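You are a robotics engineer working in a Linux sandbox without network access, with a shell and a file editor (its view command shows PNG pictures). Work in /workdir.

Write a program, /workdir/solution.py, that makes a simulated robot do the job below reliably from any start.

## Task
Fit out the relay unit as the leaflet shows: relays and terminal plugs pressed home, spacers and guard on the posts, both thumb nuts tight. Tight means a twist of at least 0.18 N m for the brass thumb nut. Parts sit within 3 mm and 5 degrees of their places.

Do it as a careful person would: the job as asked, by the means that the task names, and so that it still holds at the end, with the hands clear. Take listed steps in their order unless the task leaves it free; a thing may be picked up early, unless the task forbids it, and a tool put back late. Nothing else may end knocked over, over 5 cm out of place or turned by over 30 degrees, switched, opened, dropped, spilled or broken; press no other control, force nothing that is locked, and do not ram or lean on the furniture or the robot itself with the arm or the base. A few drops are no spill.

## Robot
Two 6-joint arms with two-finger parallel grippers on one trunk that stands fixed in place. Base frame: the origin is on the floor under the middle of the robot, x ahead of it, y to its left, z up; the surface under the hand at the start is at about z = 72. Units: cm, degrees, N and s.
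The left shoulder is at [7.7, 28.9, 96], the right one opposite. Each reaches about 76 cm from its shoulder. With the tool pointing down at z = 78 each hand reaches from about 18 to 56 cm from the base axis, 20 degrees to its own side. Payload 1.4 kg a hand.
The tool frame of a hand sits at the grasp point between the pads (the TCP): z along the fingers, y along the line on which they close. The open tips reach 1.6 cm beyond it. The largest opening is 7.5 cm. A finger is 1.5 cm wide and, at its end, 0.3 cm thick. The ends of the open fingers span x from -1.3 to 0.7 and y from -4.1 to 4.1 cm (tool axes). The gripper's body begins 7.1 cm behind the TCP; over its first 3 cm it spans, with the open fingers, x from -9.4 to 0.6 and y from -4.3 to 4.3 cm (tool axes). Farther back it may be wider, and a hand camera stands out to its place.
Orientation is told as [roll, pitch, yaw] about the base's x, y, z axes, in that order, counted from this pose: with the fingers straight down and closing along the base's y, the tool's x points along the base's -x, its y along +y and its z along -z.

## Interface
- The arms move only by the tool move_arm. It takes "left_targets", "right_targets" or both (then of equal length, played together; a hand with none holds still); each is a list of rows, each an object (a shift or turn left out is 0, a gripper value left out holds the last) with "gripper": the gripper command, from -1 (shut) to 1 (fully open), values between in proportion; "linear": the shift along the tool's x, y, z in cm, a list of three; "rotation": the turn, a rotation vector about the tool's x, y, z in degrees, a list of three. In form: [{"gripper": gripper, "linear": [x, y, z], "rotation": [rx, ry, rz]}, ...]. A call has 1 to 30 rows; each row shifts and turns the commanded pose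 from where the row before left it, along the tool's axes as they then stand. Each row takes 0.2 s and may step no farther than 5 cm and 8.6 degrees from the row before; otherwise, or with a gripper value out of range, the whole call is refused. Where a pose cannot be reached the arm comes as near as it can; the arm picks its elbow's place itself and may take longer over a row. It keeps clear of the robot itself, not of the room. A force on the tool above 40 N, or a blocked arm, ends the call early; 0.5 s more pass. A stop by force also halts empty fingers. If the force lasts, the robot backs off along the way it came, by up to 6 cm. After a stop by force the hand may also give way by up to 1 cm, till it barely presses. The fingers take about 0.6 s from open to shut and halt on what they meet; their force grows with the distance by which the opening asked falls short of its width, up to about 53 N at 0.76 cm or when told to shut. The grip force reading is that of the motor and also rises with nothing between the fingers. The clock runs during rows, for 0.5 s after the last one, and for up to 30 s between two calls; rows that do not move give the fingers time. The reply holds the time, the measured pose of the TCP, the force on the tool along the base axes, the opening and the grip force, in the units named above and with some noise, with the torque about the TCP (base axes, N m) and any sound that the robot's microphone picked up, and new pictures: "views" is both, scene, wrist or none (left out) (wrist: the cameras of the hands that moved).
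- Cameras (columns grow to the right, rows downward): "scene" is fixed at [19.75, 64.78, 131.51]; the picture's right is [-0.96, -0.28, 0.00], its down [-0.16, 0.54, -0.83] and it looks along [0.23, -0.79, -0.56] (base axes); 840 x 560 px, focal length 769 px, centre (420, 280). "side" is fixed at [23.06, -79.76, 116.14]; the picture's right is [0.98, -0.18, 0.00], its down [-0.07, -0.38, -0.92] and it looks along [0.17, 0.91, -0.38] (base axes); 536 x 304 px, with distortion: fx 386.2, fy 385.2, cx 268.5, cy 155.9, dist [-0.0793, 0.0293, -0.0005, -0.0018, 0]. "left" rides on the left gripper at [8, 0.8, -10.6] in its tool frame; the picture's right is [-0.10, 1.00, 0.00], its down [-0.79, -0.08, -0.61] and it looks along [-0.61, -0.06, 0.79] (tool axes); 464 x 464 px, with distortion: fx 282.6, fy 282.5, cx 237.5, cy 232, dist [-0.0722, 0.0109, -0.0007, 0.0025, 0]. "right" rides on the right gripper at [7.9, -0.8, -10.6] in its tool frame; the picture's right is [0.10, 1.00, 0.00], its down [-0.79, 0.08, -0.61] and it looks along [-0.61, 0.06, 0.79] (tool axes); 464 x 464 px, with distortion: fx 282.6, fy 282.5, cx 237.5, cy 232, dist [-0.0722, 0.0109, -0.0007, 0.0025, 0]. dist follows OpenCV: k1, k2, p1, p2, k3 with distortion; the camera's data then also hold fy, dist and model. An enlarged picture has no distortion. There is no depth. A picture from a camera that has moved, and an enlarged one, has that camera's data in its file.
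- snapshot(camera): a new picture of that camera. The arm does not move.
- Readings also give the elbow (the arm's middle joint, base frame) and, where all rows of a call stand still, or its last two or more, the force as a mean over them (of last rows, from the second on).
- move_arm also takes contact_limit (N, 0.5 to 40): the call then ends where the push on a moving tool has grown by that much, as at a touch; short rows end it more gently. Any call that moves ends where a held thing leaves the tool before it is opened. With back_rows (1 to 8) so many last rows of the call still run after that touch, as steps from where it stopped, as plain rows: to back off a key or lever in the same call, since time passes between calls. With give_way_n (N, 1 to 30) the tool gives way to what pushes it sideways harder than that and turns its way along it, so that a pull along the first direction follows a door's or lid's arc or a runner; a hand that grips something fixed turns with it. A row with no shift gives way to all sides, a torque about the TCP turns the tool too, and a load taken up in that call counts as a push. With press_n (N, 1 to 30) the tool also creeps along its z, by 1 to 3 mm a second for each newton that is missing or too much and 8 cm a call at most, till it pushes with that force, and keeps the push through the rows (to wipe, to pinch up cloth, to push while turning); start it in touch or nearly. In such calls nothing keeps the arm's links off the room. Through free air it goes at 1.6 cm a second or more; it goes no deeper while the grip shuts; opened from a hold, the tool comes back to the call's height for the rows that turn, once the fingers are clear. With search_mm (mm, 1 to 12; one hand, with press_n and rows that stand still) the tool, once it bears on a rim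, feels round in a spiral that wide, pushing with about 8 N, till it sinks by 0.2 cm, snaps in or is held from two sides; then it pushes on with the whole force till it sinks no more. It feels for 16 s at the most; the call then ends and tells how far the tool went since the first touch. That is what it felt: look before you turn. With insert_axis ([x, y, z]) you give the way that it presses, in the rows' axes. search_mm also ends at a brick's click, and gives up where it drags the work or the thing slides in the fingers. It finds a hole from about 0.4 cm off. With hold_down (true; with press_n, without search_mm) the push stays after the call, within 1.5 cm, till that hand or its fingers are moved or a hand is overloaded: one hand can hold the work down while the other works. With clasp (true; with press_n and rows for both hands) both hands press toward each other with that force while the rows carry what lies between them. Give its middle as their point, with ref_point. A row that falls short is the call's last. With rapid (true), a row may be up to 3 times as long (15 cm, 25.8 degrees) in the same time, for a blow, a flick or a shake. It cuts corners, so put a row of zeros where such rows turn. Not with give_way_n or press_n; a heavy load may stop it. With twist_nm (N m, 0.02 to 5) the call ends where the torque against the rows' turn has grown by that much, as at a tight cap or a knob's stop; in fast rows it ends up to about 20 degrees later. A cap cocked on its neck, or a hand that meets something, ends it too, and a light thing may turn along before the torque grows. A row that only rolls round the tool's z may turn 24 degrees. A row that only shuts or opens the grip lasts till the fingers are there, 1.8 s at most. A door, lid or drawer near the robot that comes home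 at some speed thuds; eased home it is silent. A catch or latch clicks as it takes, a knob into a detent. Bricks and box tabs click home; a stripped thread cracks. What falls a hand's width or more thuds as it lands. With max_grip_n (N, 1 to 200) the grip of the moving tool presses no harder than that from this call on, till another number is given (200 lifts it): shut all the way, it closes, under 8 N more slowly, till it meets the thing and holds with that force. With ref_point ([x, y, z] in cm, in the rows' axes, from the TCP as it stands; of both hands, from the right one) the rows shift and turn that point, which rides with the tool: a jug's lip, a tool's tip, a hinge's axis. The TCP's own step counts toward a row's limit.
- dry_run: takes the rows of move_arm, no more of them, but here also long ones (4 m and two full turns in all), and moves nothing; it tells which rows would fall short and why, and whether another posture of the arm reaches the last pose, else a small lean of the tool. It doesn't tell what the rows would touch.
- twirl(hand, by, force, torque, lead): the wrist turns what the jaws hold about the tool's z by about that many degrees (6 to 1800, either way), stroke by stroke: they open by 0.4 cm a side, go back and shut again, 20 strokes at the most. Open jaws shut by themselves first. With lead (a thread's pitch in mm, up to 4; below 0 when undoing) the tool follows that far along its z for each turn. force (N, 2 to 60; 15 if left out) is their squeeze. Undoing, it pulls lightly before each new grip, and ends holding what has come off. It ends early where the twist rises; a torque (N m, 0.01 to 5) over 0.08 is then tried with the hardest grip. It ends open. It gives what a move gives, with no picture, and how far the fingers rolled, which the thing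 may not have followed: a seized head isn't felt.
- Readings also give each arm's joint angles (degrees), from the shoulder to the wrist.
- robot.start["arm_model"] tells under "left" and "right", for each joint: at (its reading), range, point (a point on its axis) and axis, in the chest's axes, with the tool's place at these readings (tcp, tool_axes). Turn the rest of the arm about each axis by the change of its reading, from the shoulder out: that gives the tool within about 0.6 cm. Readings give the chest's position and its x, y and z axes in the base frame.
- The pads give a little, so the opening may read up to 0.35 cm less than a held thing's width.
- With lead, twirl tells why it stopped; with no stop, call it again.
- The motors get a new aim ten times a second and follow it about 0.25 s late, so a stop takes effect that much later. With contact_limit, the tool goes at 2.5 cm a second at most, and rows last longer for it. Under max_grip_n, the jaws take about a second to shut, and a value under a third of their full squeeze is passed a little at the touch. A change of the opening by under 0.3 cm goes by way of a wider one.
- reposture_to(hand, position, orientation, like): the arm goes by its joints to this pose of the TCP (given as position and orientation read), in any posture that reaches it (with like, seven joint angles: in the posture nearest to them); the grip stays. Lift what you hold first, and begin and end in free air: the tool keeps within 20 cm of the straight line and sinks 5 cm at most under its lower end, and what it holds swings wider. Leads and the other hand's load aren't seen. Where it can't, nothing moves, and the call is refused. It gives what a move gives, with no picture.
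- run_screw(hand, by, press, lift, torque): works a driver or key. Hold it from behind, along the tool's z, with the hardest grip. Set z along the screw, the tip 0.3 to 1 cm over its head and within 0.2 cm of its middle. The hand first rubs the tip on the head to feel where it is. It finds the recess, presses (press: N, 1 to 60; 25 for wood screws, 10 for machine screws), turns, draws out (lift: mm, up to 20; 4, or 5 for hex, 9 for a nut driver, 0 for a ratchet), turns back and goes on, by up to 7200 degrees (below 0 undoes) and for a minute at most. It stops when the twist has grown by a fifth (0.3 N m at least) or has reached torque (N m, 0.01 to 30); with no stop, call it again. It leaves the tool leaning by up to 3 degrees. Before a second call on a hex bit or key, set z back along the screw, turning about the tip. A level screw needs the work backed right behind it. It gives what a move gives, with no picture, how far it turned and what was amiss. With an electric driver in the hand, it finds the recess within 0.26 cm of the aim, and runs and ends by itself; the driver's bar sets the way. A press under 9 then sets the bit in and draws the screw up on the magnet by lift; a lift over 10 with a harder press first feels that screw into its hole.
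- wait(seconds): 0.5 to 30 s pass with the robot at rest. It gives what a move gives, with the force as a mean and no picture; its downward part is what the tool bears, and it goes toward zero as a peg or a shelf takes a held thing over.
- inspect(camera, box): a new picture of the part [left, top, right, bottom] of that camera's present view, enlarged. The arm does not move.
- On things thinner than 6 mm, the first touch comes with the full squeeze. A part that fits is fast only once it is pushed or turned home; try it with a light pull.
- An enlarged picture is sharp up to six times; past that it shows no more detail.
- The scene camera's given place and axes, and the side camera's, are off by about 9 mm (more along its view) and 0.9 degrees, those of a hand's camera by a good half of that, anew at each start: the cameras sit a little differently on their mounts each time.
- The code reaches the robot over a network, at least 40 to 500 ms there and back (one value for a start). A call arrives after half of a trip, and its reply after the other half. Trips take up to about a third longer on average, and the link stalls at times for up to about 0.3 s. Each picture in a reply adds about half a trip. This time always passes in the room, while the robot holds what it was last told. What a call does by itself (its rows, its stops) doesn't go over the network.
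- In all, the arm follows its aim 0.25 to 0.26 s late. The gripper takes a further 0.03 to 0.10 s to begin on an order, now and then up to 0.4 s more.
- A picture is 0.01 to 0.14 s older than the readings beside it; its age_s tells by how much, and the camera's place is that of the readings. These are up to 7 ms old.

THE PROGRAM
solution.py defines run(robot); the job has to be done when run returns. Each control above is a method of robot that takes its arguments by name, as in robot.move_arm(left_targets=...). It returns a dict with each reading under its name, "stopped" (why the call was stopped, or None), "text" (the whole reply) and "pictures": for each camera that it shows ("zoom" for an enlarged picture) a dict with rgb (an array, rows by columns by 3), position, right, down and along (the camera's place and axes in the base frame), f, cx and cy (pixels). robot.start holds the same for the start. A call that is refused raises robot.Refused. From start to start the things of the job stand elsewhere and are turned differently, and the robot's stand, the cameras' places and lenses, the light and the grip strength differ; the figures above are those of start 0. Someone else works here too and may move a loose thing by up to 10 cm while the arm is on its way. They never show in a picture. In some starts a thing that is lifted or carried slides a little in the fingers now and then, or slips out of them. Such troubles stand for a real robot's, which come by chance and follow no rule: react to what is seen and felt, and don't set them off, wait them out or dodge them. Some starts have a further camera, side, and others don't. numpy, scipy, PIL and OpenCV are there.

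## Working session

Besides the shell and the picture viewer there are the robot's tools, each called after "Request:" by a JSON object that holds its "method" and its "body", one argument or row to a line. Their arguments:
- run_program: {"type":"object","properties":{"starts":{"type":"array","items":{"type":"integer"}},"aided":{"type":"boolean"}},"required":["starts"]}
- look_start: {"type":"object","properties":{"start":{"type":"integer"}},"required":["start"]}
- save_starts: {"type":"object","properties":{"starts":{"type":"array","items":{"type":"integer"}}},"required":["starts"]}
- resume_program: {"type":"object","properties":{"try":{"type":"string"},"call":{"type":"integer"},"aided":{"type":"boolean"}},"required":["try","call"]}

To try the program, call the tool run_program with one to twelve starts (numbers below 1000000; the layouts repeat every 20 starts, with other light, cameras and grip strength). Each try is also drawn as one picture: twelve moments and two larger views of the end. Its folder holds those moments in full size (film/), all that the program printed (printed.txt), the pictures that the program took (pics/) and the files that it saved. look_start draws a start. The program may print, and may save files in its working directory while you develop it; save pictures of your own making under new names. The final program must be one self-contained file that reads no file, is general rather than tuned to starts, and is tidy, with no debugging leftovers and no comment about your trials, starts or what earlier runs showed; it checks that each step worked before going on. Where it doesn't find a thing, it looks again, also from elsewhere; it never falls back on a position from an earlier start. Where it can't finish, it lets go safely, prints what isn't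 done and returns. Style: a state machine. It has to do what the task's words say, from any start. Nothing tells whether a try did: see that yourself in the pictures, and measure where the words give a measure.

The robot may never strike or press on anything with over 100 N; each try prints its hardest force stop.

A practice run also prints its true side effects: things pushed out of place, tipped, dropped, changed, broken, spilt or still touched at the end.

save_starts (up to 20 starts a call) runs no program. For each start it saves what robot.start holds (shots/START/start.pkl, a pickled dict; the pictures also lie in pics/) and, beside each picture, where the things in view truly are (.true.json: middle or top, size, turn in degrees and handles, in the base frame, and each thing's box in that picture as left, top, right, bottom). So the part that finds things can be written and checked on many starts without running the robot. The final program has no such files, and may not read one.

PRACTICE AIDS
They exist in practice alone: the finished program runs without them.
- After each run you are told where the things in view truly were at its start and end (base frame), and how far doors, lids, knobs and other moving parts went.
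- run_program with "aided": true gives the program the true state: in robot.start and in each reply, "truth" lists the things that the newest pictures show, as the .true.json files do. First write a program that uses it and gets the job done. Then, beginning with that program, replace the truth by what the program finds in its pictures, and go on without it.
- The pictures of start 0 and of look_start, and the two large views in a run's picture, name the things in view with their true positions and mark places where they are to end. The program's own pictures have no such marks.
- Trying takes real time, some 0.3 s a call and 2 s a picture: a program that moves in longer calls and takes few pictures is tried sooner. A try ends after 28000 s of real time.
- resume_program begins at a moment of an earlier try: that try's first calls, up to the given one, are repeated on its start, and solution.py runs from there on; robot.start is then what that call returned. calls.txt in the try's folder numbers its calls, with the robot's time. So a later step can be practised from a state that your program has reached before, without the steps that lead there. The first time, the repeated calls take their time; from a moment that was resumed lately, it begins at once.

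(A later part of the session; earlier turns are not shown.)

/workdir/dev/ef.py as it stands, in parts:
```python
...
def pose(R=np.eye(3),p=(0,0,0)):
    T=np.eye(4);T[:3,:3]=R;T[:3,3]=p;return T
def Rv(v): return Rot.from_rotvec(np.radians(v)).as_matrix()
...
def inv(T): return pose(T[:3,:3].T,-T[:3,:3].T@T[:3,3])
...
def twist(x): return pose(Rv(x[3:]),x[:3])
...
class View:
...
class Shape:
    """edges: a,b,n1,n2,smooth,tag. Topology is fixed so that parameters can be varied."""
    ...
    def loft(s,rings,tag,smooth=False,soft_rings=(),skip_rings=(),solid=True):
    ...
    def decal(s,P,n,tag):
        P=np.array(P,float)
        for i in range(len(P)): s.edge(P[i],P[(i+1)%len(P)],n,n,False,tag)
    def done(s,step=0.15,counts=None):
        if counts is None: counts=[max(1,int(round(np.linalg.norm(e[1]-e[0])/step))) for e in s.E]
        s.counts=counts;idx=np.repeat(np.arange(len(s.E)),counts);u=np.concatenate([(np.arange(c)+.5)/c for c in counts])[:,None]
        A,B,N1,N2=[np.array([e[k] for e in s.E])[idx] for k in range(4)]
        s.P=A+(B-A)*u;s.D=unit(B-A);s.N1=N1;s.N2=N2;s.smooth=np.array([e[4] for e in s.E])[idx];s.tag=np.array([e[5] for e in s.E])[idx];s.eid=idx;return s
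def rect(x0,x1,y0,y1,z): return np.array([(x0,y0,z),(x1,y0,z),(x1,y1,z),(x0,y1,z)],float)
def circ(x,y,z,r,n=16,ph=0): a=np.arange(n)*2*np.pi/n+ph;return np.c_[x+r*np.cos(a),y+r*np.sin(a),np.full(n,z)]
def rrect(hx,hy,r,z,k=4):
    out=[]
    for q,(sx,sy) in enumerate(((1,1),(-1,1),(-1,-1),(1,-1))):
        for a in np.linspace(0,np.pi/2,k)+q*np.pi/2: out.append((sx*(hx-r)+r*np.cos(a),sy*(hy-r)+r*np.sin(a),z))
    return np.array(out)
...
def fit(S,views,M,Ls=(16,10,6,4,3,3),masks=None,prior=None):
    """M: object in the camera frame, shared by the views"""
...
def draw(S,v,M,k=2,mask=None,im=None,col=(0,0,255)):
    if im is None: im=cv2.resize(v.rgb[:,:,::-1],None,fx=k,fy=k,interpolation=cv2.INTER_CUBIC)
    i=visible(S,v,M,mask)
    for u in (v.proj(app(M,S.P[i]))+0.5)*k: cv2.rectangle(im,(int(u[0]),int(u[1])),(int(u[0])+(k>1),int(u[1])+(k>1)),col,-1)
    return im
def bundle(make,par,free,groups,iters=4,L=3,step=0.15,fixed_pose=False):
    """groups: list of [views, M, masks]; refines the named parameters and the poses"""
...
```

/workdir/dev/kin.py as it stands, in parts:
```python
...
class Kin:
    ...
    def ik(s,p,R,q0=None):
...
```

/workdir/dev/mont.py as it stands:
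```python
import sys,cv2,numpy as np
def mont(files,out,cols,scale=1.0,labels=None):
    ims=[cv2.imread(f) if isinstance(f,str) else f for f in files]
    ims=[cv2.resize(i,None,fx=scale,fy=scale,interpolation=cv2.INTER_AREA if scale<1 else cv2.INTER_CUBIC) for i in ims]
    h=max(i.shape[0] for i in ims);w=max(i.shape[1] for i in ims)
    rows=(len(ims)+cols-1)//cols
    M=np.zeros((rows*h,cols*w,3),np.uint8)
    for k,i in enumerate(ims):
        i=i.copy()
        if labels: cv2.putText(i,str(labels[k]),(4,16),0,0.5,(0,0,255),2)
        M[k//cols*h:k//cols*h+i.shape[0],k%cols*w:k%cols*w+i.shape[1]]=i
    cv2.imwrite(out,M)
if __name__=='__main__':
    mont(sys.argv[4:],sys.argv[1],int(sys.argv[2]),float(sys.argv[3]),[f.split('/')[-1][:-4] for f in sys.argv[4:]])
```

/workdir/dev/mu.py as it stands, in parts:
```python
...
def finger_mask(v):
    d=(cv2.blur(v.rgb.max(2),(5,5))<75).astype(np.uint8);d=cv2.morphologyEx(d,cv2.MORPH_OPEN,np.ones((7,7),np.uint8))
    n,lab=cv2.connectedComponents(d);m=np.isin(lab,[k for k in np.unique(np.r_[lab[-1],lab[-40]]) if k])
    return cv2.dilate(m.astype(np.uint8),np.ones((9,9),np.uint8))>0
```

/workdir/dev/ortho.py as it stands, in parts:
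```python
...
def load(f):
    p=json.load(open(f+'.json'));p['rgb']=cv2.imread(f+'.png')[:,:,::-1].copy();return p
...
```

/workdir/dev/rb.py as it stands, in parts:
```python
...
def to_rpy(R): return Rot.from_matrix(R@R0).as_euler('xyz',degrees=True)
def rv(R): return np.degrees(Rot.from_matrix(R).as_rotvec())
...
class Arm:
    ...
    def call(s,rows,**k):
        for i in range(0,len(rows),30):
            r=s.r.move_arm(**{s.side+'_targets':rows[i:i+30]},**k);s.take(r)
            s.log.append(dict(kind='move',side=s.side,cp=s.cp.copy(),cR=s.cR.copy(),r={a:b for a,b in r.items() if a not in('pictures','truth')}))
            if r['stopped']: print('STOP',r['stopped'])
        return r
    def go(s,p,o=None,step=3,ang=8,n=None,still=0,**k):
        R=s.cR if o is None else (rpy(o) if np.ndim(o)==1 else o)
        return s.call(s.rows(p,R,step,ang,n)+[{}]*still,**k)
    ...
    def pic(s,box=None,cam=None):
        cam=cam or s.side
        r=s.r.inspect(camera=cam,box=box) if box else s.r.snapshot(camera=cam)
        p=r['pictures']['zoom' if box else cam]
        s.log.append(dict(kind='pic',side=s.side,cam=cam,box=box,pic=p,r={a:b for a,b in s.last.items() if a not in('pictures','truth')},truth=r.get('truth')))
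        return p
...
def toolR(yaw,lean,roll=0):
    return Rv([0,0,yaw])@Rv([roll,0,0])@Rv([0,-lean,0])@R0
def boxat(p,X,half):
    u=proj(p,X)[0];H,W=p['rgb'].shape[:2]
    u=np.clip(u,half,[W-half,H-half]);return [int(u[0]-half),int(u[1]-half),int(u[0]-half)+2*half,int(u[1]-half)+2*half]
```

```bash
cd /workdir; cat > solution.py <<'E'
import sys; sys.path.insert(0,'/workdir/dev')
from rb import *
from kin import Kin
def run(robot):
    log=[];A=Arm(robot,'right',log);L=Arm(robot,'left',log)
    TR=robot.start['truth']
    U=np.array([t['centre'] for t in TR if t['name']=='relay unit'][0]);U[2]=74
    rng=np.random.default_rng(1)
    for arm,oth,sg in((A,L,-1),(L,A,1)):
        oth.go(oth.cp*[1,1,0]+[0,0,96],[0,0,0])
        oth.go([28,-sg*38,96],[0,0,0])
        K=Kin(robot.start,arm.side)
        arm.go([U[0]-11,U[1]+sg*6,84],toolR(sg*-70,-12),still=1)
        for g in(1,0.3,-0.4,-1):
            arm.call([{'gripper':g}]+[{}]*4);print(arm.w)
            arm.pic();log[-1]['what']='finger';arm.pic([110,130,360,380]);log[-1]['what']='finger'
        arm.call([{'gripper':1}]+[{}]*2)
        for t in TR:
          c0=np.array(t['centre'])
          if 'unit' in t['name'] or (c0[1]-U[1])*sg<0: continue
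          poses=[]
          for it in range(3000):
            yaw=rng.uniform(-170,170);lean=rng.uniform(-15,40);R=toolR(yaw,lean,rng.uniform(-20,20))
            z=rng.uniform(82,86)
            d=R@np.array([-0.45,0,0.89])+np.r_[rng.normal(0,0.15,2),0]
            c=np.array([0,0,z])+R@[8,0,-10.6];c[:2]=c0[:2]-d[:2]/d[2]*(c0[2]-c[2])
            p=c-R@[8,0,-10.6];l=(c0-c)@R;l/=np.linalg.norm(l)
            if np.linalg.norm(c-c0)>30 or l[0]<-0.55 or l[0]>-0.1 or abs(l[1])>0.25: continue
            if any(abs((yaw-o[0]+180)%360-180)<35 for o in poses): continue
            pts=p+np.array([[-9.4,4.5,-7],[-9.4,-4.5,-7],[0,4,1.6],[0,-4,1.6],[10,0,-9.6],[-9,0,-20]])@R.T
            if (pts[:,0]>U[0]+7+(pts[:,2]-72)*0.45).any() or pts[:,2].min()<81.5 or pts[:,0].min()<19: continue
            q,e=K.ik(p,R)
            if e or q[2]<30 or q[3]>84 or abs(q[5])>112: continue
            poses.append((yaw,p,R))
            if len(poses)>=5:break
          poses.sort(key=lambda a:a[0])
          for yaw,p,R in poses:
            w=rv(arm.cR.T@R)
            if np.linalg.norm(w)>80: arm.go((arm.cp+p)/2*[1,1,0]+[0,0,88],toolR(0,10))
            arm.go(p,R,still=1)
            f=arm.pic();log[-1]['what']=t;arm.pic(boxat(f,c0,int(283*(max(t['size'])/2+2)/np.linalg.norm(f['position']-c0))));log[-1]['what']=t
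    pickle.dump(log,open('log.pkl','wb'))
E
```

```text
(no output)
```

Request:
{"method": "run_program", "body": {
  "starts": [7,10],
  "aided": true
}}

```text
start 7: the program ran to its end; ended at 237 s after 208 calls; force stops 0; side effects: none; picture: runs/005_start7/film.png
truly, at the start (base frame, cm): white spacer middle [51.7, -19.9, 74.4], turned -43.0 degrees; white spacer middle [43.4, -19.0, 75.3], turned -143.0 degrees; relay guard middle [32.5, -19.0, 74.6], turned -103.0 degrees; yellow relay middle [47.5, 13.4, 75.0], turned 108.0 degrees; yellow relay middle [34.9, 5.3, 75.0], turned 174.0 degrees; yellow relay middle [38.2, 18.1, 73.3], turned 23.0 degrees; orange terminal plug middle [33.3, -6.0, 73.9], turned 136.0 degrees; green terminal plug middle [24.3, -4.1, 72.7], turned 117.0 degrees; blue terminal plug middle [42.5, 8.1, 73.9], turned -174.0 degrees; brass thumb nut middle [37.9, -33.4, 72.6], turned -78.0 degrees; brass thumb nut middle [52.3, -7.4, 72.6], turned 0.0 degrees; relay unit middle [43.7, -5.3, 76.7], turned -90.0 degrees; relay unit leaflet middle [61.9, -7.8, 86.5], turned -90.0 degrees
truly, at the end (base frame, cm): white spacer middle [51.7, -19.9, 74.4], turned -43.0 degrees; white spacer middle [43.4, -19.0, 75.3], turned -143.0 degrees; relay guard middle [32.5, -19.0, 74.6], turned -103.0 degrees; yellow relay middle [47.5, 13.4, 75.0], turned 108.0 degrees; yellow relay middle [34.9, 5.3, 75.0], turned 174.0 degrees; yellow relay middle [38.2, 18.1, 73.3], turned 23.0 degrees; orange terminal plug middle [33.3, -6.0, 73.9], turned 136.0 degrees; green terminal plug middle [24.3, -4.1, 72.7], turned 117.0 degrees; blue terminal plug middle [42.5, 8.1, 73.9], turned -174.0 degrees; brass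 thumb nut middle [37.9, -33.4, 72.6], turned -78.0 degrees; brass thumb nut middle [52.3, -7.4, 72.6], turned 0.0 degrees; relay unit middle [43.7, -5.3, 76.7], turned -90.0 degrees; relay unit leaflet middle [61.9, -7.8, 86.5], turned -90.0 degrees
7.5
4.9
2.3
0.0
7.5
4.9
2.3
0.0

start 10: the program ran to its end; ended at 242 s after 212 calls; force stops 0; side effects: none; picture: runs/005_start10/film.png
truly, at the start (base frame, cm): white spacer middle [35.1, 14.3, 75.3], turned 163.0 degrees; white spacer middle [30.3, 7.9, 75.3], turned 58.0 degrees; relay guard middle [32.5, -12.3, 74.6], turned -93.0 degrees; yellow relay middle [27.5, 23.5, 75.0], turned 114.0 degrees; yellow relay middle [42.0, 26.8, 73.0], turned -24.0 degrees; yellow relay middle [34.8, 7.5, 75.0], turned 112.0 degrees; orange terminal plug middle [44.4, -14.5, 73.9], turned -62.0 degrees; green terminal plug middle [51.4, 16.2, 73.6], turned -153.0 degrees; blue terminal plug middle [24.0, -5.2, 72.7], turned -55.0 degrees; brass thumb nut middle [25.0, 11.8, 72.6], turned 58.0 degrees; brass thumb nut middle [38.7, 19.3, 73.5], turned 72.0 degrees; relay unit middle [43.7, 4.7, 76.7], turned -90.0 degrees; relay unit leaflet middle [61.8, -0.1, 86.5], turned -91.0 degrees
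truly, at the end (base frame, cm): white spacer middle [35.1, 14.3, 75.3], turned 163.0 degrees; white spacer middle [30.3, 7.9, 75.3], turned 58.0 degrees; relay guard middle [32.5, -12.3, 74.6], turned -93.0 degrees; yellow relay middle [27.5, 23.5, 75.0], turned 114.0 degrees; yellow relay middle [42.0, 26.8, 73.0], turned -24.0 degrees; yellow relay middle [34.8, 7.5, 75.0], turned 112.0 degrees; orange terminal plug middle [44.4, -14.5, 73.9], turned -62.0 degrees; green terminal plug middle [51.4, 16.2, 73.6], turned -153.0 degrees; blue terminal plug middle [24.0, -5.2, 72.7], turned -55.0 degrees; brass thumb nut middle [25.0, 11.8, 72.6], turned 58.0 degrees; brass thumb nut middle [38.7, 19.3, 73.5], turned 72.0 degrees; relay unit middle [43.7, 4.7, 76.7], turned -90.0 degrees; relay unit leaflet middle [61.8, -0.1, 86.5], turned -91.0 degrees
7.5
4.9
2.29
0.0
7.5
4.9
2.29
0.0
```

```bash
cd /workdir/dev; python3 - <<'E'
import pickle,numpy as np
from mont import mont
ims=[];lab=[];fi=[]
for s in (7,10):
    log=pickle.load(open(f'../runs/005_start{s}/log.pkl','rb'));pics=[l for l in log if l['kind']=='pic']
    for k,l in enumerate(pics):
        if l['what']=='finger':
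            if s==7 and k<8: fi.append(l['pic']['rgb'][:,:,::-1])
        elif l['box'] and (l['what']['tilt']>5 or 'guard' in l['what']['name']): ims.append(l['pic']['rgb'][:,:,::-1]);lab.append(f'{s}/{k}')
print(len(ims))
mont(ims,'../view/a.png',6,0.66,lab);mont([(255*(i/255.)**0.6).astype(np.uint8) for i in fi],'../view/b.png',4,1)
E
ls -l --time-style=full-iso ../runs/005_start*/{solution.py,log.pkl,film.png}
```

```text
35
-rw-r--r-- 1 agent agent  1543364 1970-01-01 00:00:00.000000000 +0000 ../runs/005_start10/film.png
-rw-r--r-- 1 agent agent 81885728 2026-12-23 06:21:14.462123147 +0000 ../runs/005_start10/log.pkl
-rw-r--r-- 1 agent agent     2240 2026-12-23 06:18:21.888364544 +0000 ../runs/005_start10/solution.py
-rw-r--r-- 1 agent agent  1485595 1970-01-01 00:00:00.000000000 +0000 ../runs/005_start7/film.png
-rw-r--r-- 1 agent agent 81885889 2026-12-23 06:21:09.786122977 +0000 ../runs/005_start7/log.pkl
-rw-r--r-- 1 agent agent     2240 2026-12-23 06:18:21.801546729 +0000 ../runs/005_start7/solution.py
```

View /workdir/view/a.png

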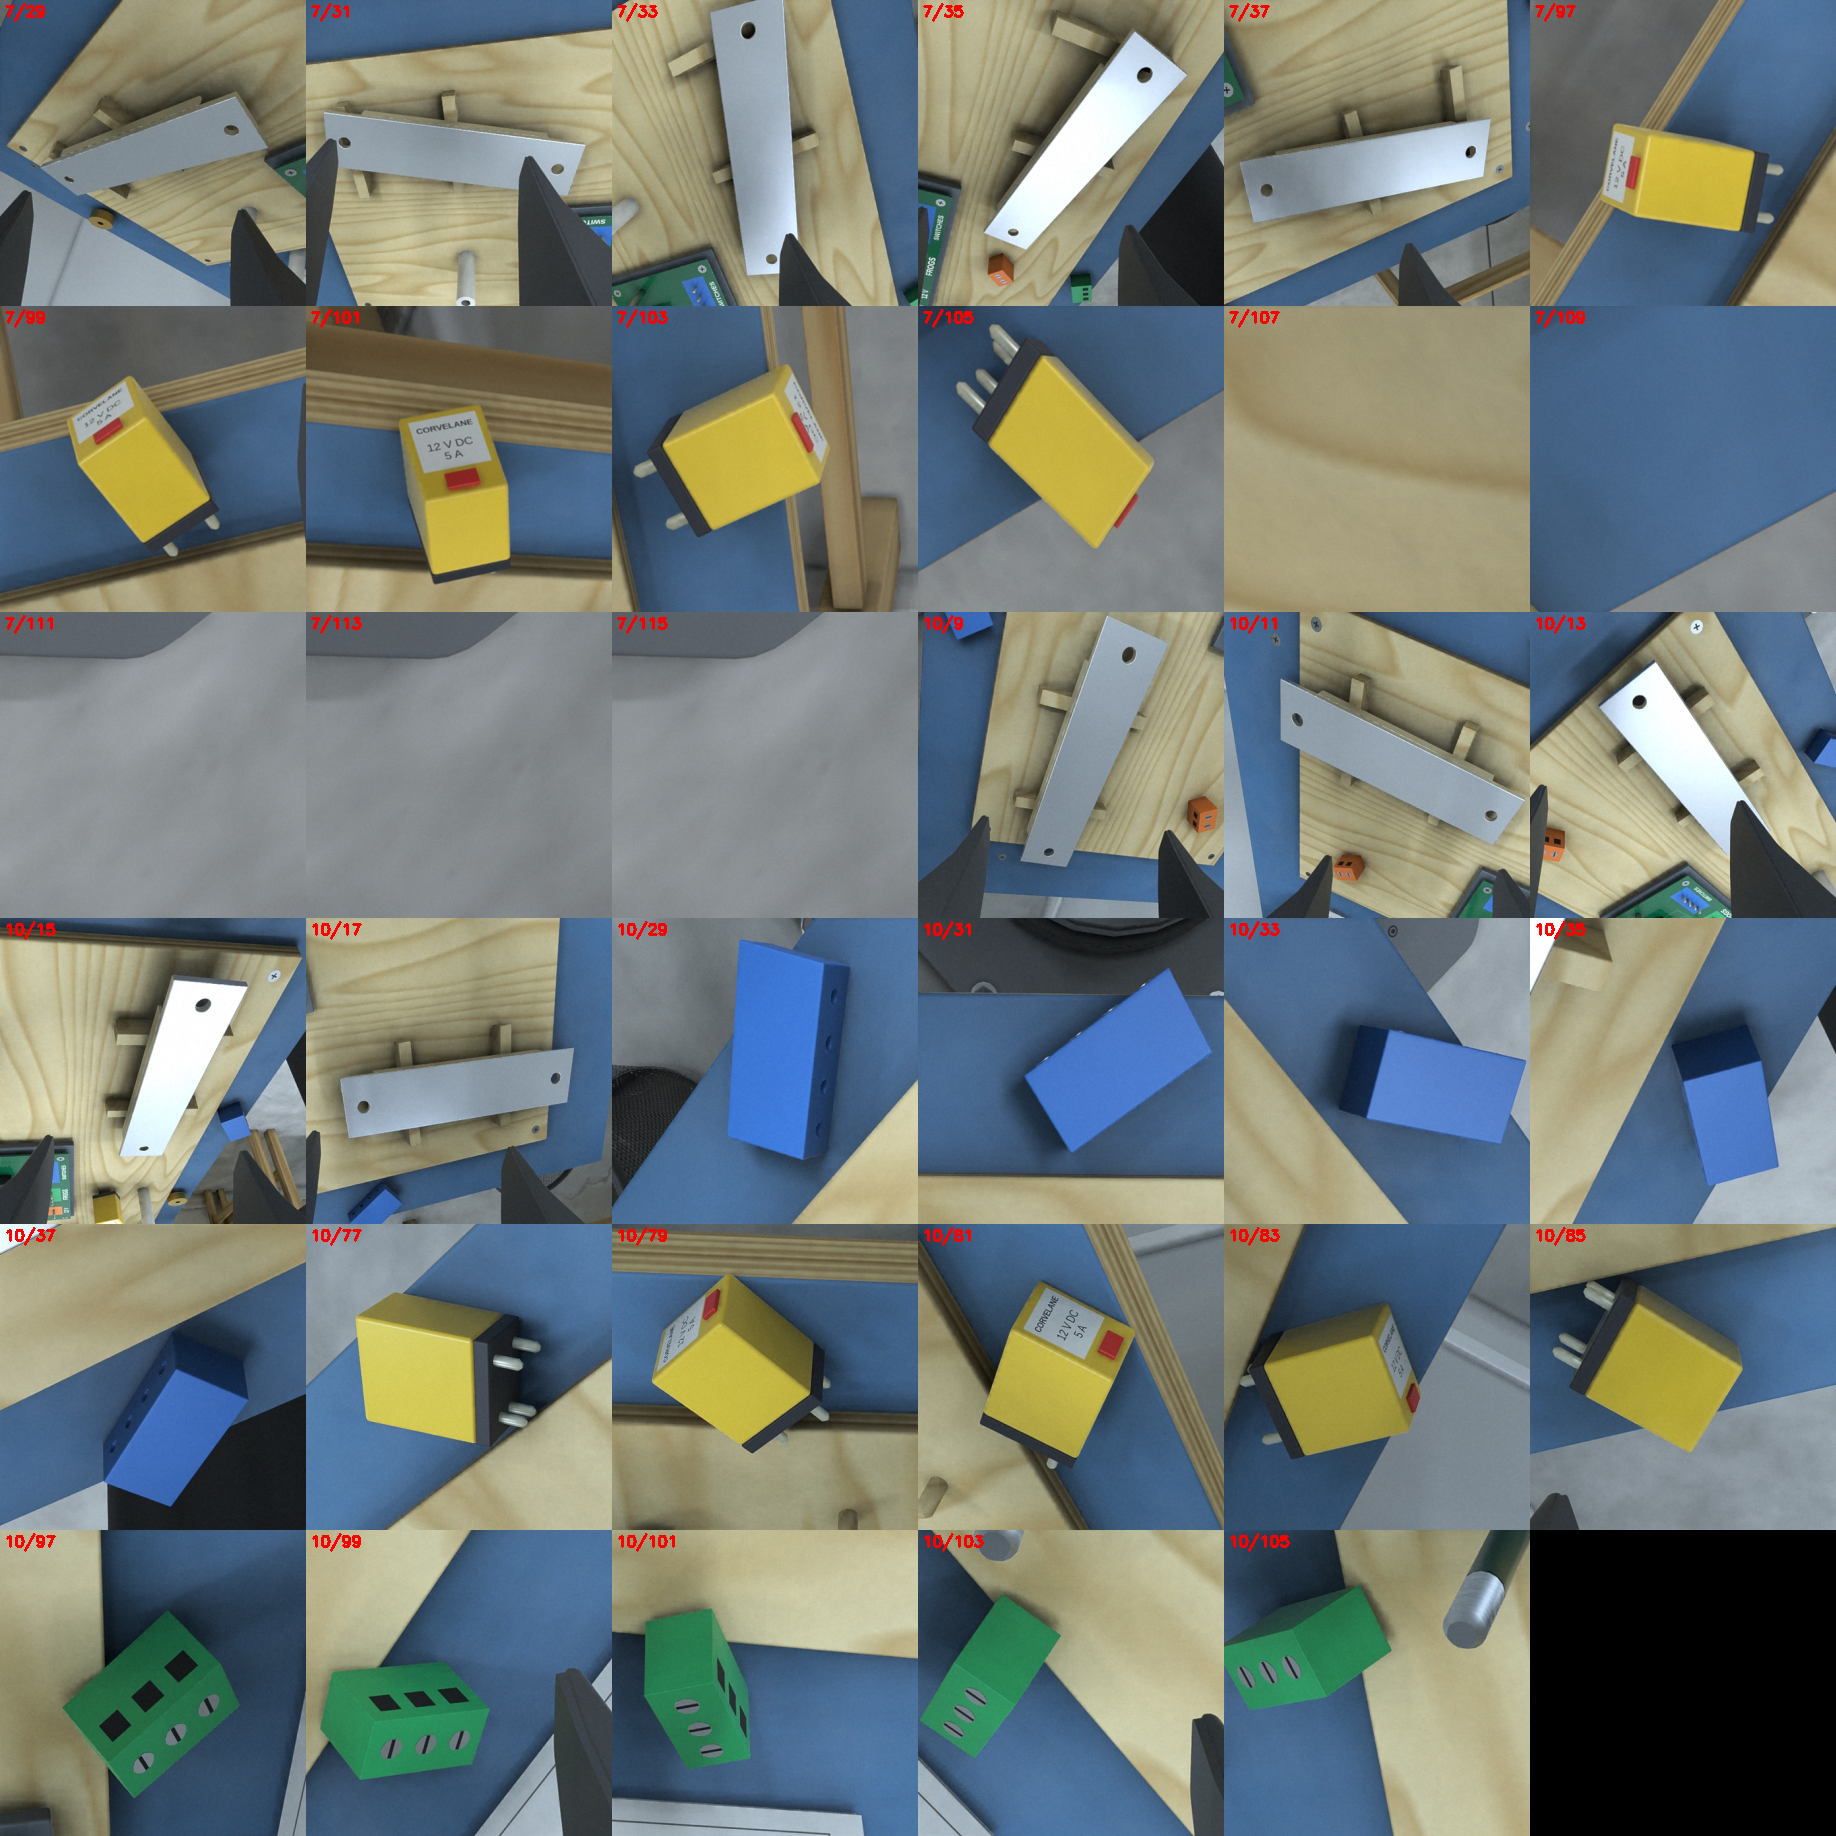

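View /workdir/view/b.png

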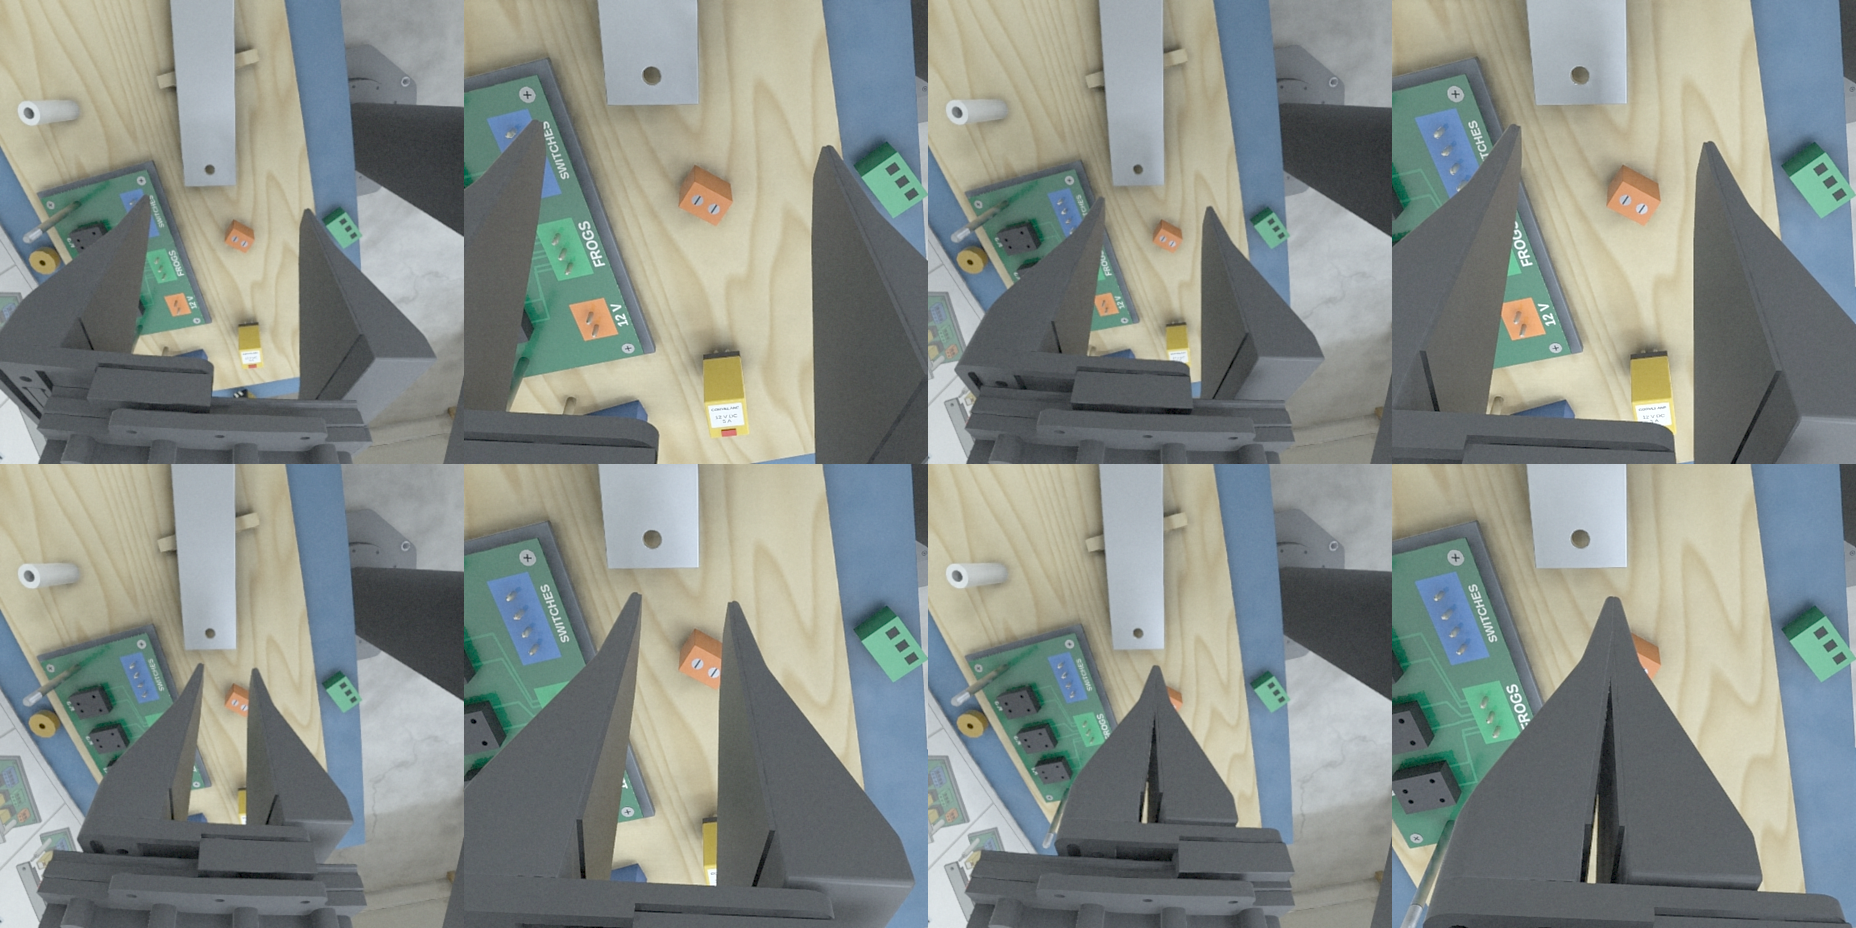

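```bash
cd /workdir/dev; python3 - <<'E'
from rb import *
log=pickle.load(open(f'../runs/005_start7/log.pkl','rb'));k=0
for l in log:
    if l['kind']=='pic': k+=1
    elif 102<k<118:
        s=l['side'];r=l['r'];print(k,l['cp'],to_rpy(l['cR']),r[s+'_position'],r[s+'_orientation'],r[s+'_joint angles'],[x for x in r['text'].split('\n') if not x.startswith(('left_','right_','chest','clock'))])
E
```

```text
104 [43.25 19.12 85.95] [19.88  2.44 98.9 ] [37.77, 26.06, 95.84] [2.8, 0.5, 73.4] [-0.3, 15.5, 0.0, 92.0, 75.3, 90.3, 73.1] ["left joints allow a turn about the tool's z of: [70.0, -40.0]"]
106 [36.58 10.24 88.  ] [  0. -10.  -0.] [30.52, 22.35, 95.64] [-1.6, -19.5, 4.6] [17.6, -11.5, 0.0, 120.0, 52.9, 95.8, 21.0] ['left hand out of reach, approached as far as the arm can: row 10 (row 10: the arm would meet the other arm; short by 0.6 cm and 5.0 degrees)', "left joints allow a turn about the tool's z of: [0.0, -100.0]"]
106 [29.92  1.35 84.79] [ -12.77  -14.25 -131.07] [30.52, 22.35, 95.64] [-1.5, -19.5, 4.7] [17.6, -11.5, 0.0, 120.0, 52.9, 95.8, 21.0] ['left hand out of reach, approached as far as the arm can: row 1 (row 1: the arm would meet the other arm; short by 0.7 cm and 8.0 degrees)', "left joints allow a turn about the tool's z of: [0.0, -100.0]"]
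108 [28.04 -2.83 85.81] [  3.46   9.92 -62.9 ] [34.48, 23.92, 97.29] [2.1, -2.5, 75.2] [5.1, 6.8, 0.0, 98.6, 76.3, 92.8, 80.4] ["left joints allow a turn about the tool's z of: [60.0, -10.0]"]
110 [29.25 -0.11 84.9 ] [ -9.54   1.03 -10.58] [33.38, 23.44, 96.59] [-7.5, -6.0, 99.4] [9.9, -5.8, 0.0, 112.8, 67.8, 98.1, 108.5] ['left hand out of reach, approached as far as the arm can: row 4 (row 4: the arm would meet the other arm; short by 0.4 cm and 6.0 degrees)', "left joints allow a turn about the tool's z of: [90.0, 0.0]"]
112 [29.97 -4.1  84.54] [ 0.65 -2.89 24.77] [33.38, 23.43, 96.59] [-7.5, -6.1, 99.3] [9.9, -5.7, 0.0, 112.8, 67.8, 98.1, 108.5] ['left hand out of reach, approached as far as the arm can: row 1 (row 1: the arm would meet the other arm; short by 0.8 cm and 7.0 degrees)', "left joints allow a turn about the tool's z of: [90.0, 0.0]"]
114 [34.8  -3.25 84.89] [13.79 10.5  69.2 ] [33.38, 23.43, 96.59] [-7.5, -6.1, 99.3] [9.9, -5.7, 0.0, 112.8, 67.8, 98.1, 108.5] ['left hand out of reach, approached as far as the arm can: row 1 (row 1: the arm would meet the other arm; short by 0.8 cm and 8.0 degrees)', "left joints allow a turn about the tool's z of: [90.0, 0.0]"]
116 [36.24  2.59 88.  ] [ -0. -10.  -0.] [30.41, 27.86, 100.83] [8.8, -35.5, 27.6] [19.4, -17.6, 0.0, 115.5, 63.0, 121.7, 44.5] ["left joints allow a turn about the tool's z of: [180.0, -70.0]"]
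116 [37.68  8.43 85.15] [  -7.07    6.72 -151.78] [29.42, 34.2, 99.6] [-0.1, 32.8, -118.4] [21.9, -19.7, 0.0, 128.6, 67.1, 122.6, -97.7] ["left joints allow a turn about the tool's z of: [10.0, -240.0]"]
```

```bash
cd /workdir/dev; cat > mp.py <<'E'
from ef import *
RP=dict(hx=1.35,hy=1.05,bh=0.3,H=3.4,r=0.1,bx=1.35,by=1.05,pl=0.7,pr=0.11,lx0=-0.6,lx1=1.2,ly=0.85,fx0=-1.2,fx1=-0.75,fy=0.4,fh=0.08)
def make_relay(p):
    g=type('g',(),p);S=Shape();up=(0,0,1)
    S.loft([rect(-g.bx,g.bx,-g.by,g.by,z) for z in(0,g.bh)],'base')
    rings=[rrect(g.hx,g.hy,g.r,g.bh)]+[rrect(g.hx-g.r*(1-np.cos(a)),g.hy-g.r*(1-np.cos(a)),g.r*max(np.cos(a),0.05),g.H-g.r*(1-np.sin(a))) for a in np.radians([0,30,60,90])]
    S.loft(rings,'case',True,soft_rings=(1,2,3,4),skip_rings=(0,))
    S.decal(rect(g.lx0,g.lx1,-g.ly,g.ly,g.H),up,'label')
    S.loft([rect(g.fx0,g.fx1,-g.fy,g.fy,z) for z in(g.H,g.H+g.fh)],'flag',soft_rings=(1,),smooth=True)
    for x,y in((-.8,.65),(-.8,-.65),(.8,.35),(.8,-.35)):
        S.loft([circ(x,y,0,g.pr,12),circ(x,y,-g.pl+0.1,g.pr,12),circ(x,y,-g.pl,g.pr*.4,12)],'pin',True,soft_rings=(1,2),skip_rings=(0,))
    return S
PP=dict(hx=0.75,e=0.15,H=2.0,sr=0.29,sz=0.02,sx=0,w=0.25,z0=0.6,z1=1.1,hr=0.14,hx0=0.0)
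def make_plug(p,n):
    g=type('g',(),p);S=Shape();hy=n*0.44+g.e
    S.loft([rect(-g.hx,g.hx,-hy,hy,z) for z in(0,g.H)],'body')
    for y in (np.arange(n)-(n-1)/2)*0.88:
        S.decal(circ(g.sx,y,g.H+g.sz,g.sr),(0,0,1),'screw');S.decal(circ(g.hx0,y,0,g.hr,8),(0,0,-1),'hole')
        S.decal([(-g.hx,y-g.w,g.z0),(-g.hx,y+g.w,g.z0),(-g.hx,y+g.w,g.z1),(-g.hx,y-g.w,g.z1)],(-1,0,0),'entry')
    return S
NP=dict(R=1.3,H=1.3,r=0.31)
def make_nut(p):
    g=type('g',(),p);S=Shape();S.loft([circ(0,0,z,g.R,12) for z in(0,g.H)],'body',True)
    S.decal(circ(0,0,g.H,g.r),(0,0,1),'hole');S.decal(circ(0,0,0,g.r),(0,0,-1),'hole');return S
SP=dict(R=0.7,H=4.9,r=0.35)
def make_spacer(p):
    g=type('g',(),p);S=Shape();S.loft([circ(0,0,z,g.R,24) for z in(0,g.H)],'body',True)
    S.decal(circ(0,0,g.H,g.r),(0,0,1),'hole');S.decal(circ(0,0,0,g.r),(0,0,-1),'hole');return S
GP=dict(hx=1.9,hy=8,t=0.3,r=0.36,ty=6.8,bx=1.9,by=5.7,bz=-0.8)
def make_guard(p):
    g=type('g',(),p);S=Shape();S.loft([rect(-g.hx,g.hx,-g.hy,g.hy,z) for z in(0,g.t)],'plate')
    for y in(-g.ty,g.ty):S.decal(circ(0,y,g.t,g.r),(0,0,1),'hole')
    return S
E
cat > cal4.py <<'E'
from mp import *
from mu import finger_mask
from mont import mont
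import sys
rng=np.random.default_rng(0)
def centroid(v,kind):
    h=cv2.cvtColor(v.rgb,cv2.COLOR_RGB2HSV).astype(int);H,S,V=h[...,0],h[...,1],h[...,2]
    m={'relay':(H>18)&(H<32)&(S>160),'orange':(H<16)&(S>140),'green':(H>55)&(H<85)&(S>130),'blue':(H>104)&(H<120)&(S>150),'nut':(H>12)&(H<30)&(S>150),'spacer':(S<50)&(V>140),'guard':(S<50)&(V>130)}[kind]
    m=cv2.morphologyEx(m.astype(np.uint8),cv2.MORPH_OPEN,np.ones((3,3),np.uint8))
    n,lab,st,c=cv2.connectedComponentsWithStats(m)
    if n<2: return None
    k=1+np.argmax(st[1:,4]/(1+(np.linalg.norm(c[1:]-232,axis=1)/100)**2));return c[k]
kinds=dict(relay=(make_relay,RP,1.4),orange=(lambda p:make_plug(p,2),PP,1),green=(lambda p:make_plug(p,3),PP,1),blue=(lambda p:make_plug(p,4),PP,1),nut=(make_nut,NP,.65),spacer=(make_spacer,SP,2.45),guard=(make_guard,GP,-0.25))
res={}
for kind in sys.argv[1:]:
    make,par,cz=kinds[kind];S=make(par).done(0.1 if kind!='guard' else .25);G=[];ims=[]
    for s in (7,10):
        log=pickle.load(open(f'../runs/005_start{s}/log.pkl','rb'));pics=[l for l in log if l['kind']=='pic']
        for k,l in enumerate(pics):
            t=l['what']
            if t=='finger' or not l['box'] or (kind not in t['name']) or (kind=='relay' and 'yellow' not in t['name']) or (s==7 and k>106): continue
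            v=View(l['pic']);c=centroid(v,kind);mk=finger_mask(v)
            if c is None: continue
            best=(None,0)
            for n in range(12 if t['tilt']<5 else 80):
                R=Rv([0,0,t['yaw']+90])
                if t['tilt']>5:
                    R=Rv([0,0,t['yaw']+90*rng.integers(4)])@Rv(np.eye(3)[rng.integers(2)]*t['tilt']*rng.choice([-1,1]))
                M=inv(v.T)@pose(R,t['centre'])@twist(rng.normal(0,1,6)*[0,0,0,2,2,2]);M[:3,3]=np.r_[(c-v.c)/v.f,1]*M[2,3]*(1+rng.normal(0,.02))
                M=M@pose(p=(0,0,-cz))
                M,q,rms,D=fit(S,[v],M,(24,16,10,6,4,3),[mk],prior=[2,2,2,8,8,8])
                if q>best[1]: best=(M,q)
                if q>0.7:break
            if best[1]>0.35: G.append([[v],best[0],[mk]])
    print(kind,len(G))
    free=[k for k in par if k not in dict(relay=['bx'],nut=['R'],spacer=['H'],guard=['ty','bx','by','bz']).get(kind,[])]
    par=bundle(make,par,free,G,5,4,0.1 if kind!='guard' else .25);S=make(par).done(0.1 if kind!='guard' else .25)
    mont([draw(S,g[0][0],g[1],1,g[2][0]) for g in G[::max(1,len(G)//10)]][:10],f'../view/{kind}.png',5,0.8)
    for g in G[:6]: T=g[0][0].T@g[1];print('   ',T[:3,3])
E
python3 cal4.py relay orange green > a.txt & python3 cal4.py blue nut spacer guard > b.txt; wait; grep -v '^    ' a.txt b.txt | grep -v support; grep support a.txt b.txt | awk 'NR%5==0'; python3 mont.py ../view/a.png 1 0.9 ../view/{relay,green,blue}.png;  python3 mont.py ../view/b.png 1 0.9 ../view/{nut,spacer,guard}.png
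```

```text
a.txt:relay 16
a.txt:hx=1.372(0.003)  hy=1.071(0.003)  bh=0.361(0.003)  H=3.464(0.008)  r=0.127(0.007)  by=1.055(0.003)  pl=0.704(0.004)  pr=0.140(0.002)  lx0=-0.597(0.004)  lx1=1.239(0.006)  ly=0.864(0.002)  fx0=-1.234(0.006)  fx1=-0.731(0.006)  fy=0.394(0.003)  fh=0.081(0.005)
a.txt:orange 10
a.txt:hx=0.742(0.002)  e=0.141(0.003)  H=1.969(0.006)  sr=0.266(0.001)  sz=0.033(0.002)  sx=-0.002(0.001)  w=0.247(0.005)  z0=0.599(0.036)  z1=1.061(0.006)  hr=0.140(3.162)  hx0=0.000(3.162)
a.txt:green 5
a.txt:hx=0.754(0.003)  e=0.154(0.005)  H=2.006(0.008)  sr=0.266(0.002)  sz=0.036(0.003)  sx=0.006(0.003)  w=0.250(3.162)  z0=0.600(3.162)  z1=1.100(3.162)  hr=0.140(3.162)  hx0=0.000(3.162)
b.txt:blue 5
b.txt:hx=0.735(0.008)  e=0.141(0.011)  H=1.981(0.011)  sr=0.290(3.162)  sz=0.020(3.162)  sx=0.000(3.162)  w=0.250(3.162)  z0=0.600(3.162)  z1=1.100(3.162)  hr=0.175(0.005)  hx0=-0.007(0.008)
b.txt:nut 2
b.txt:H=1.345(0.051)  r=0.335(0.003)
b.txt:spacer 11
b.txt:R=0.684(0.005)  r=0.336(0.004)
b.txt:guard 10
b.txt:hx=1.868(0.005)  hy=7.984(0.008)  t=0.316(0.010)  r=0.378(0.004)
a.txt:support, rms [0.515 0.289]
a.txt:support, rms [0.846 0.248]
a.txt:support, rms [0.798 0.232]
b.txt:support, rms [0.836 0.182]
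b.txt:support, rms [0.821 0.111]
b.txt:support, rms [0.635 0.233]
b.txt:support, rms [0.747 0.191]
```

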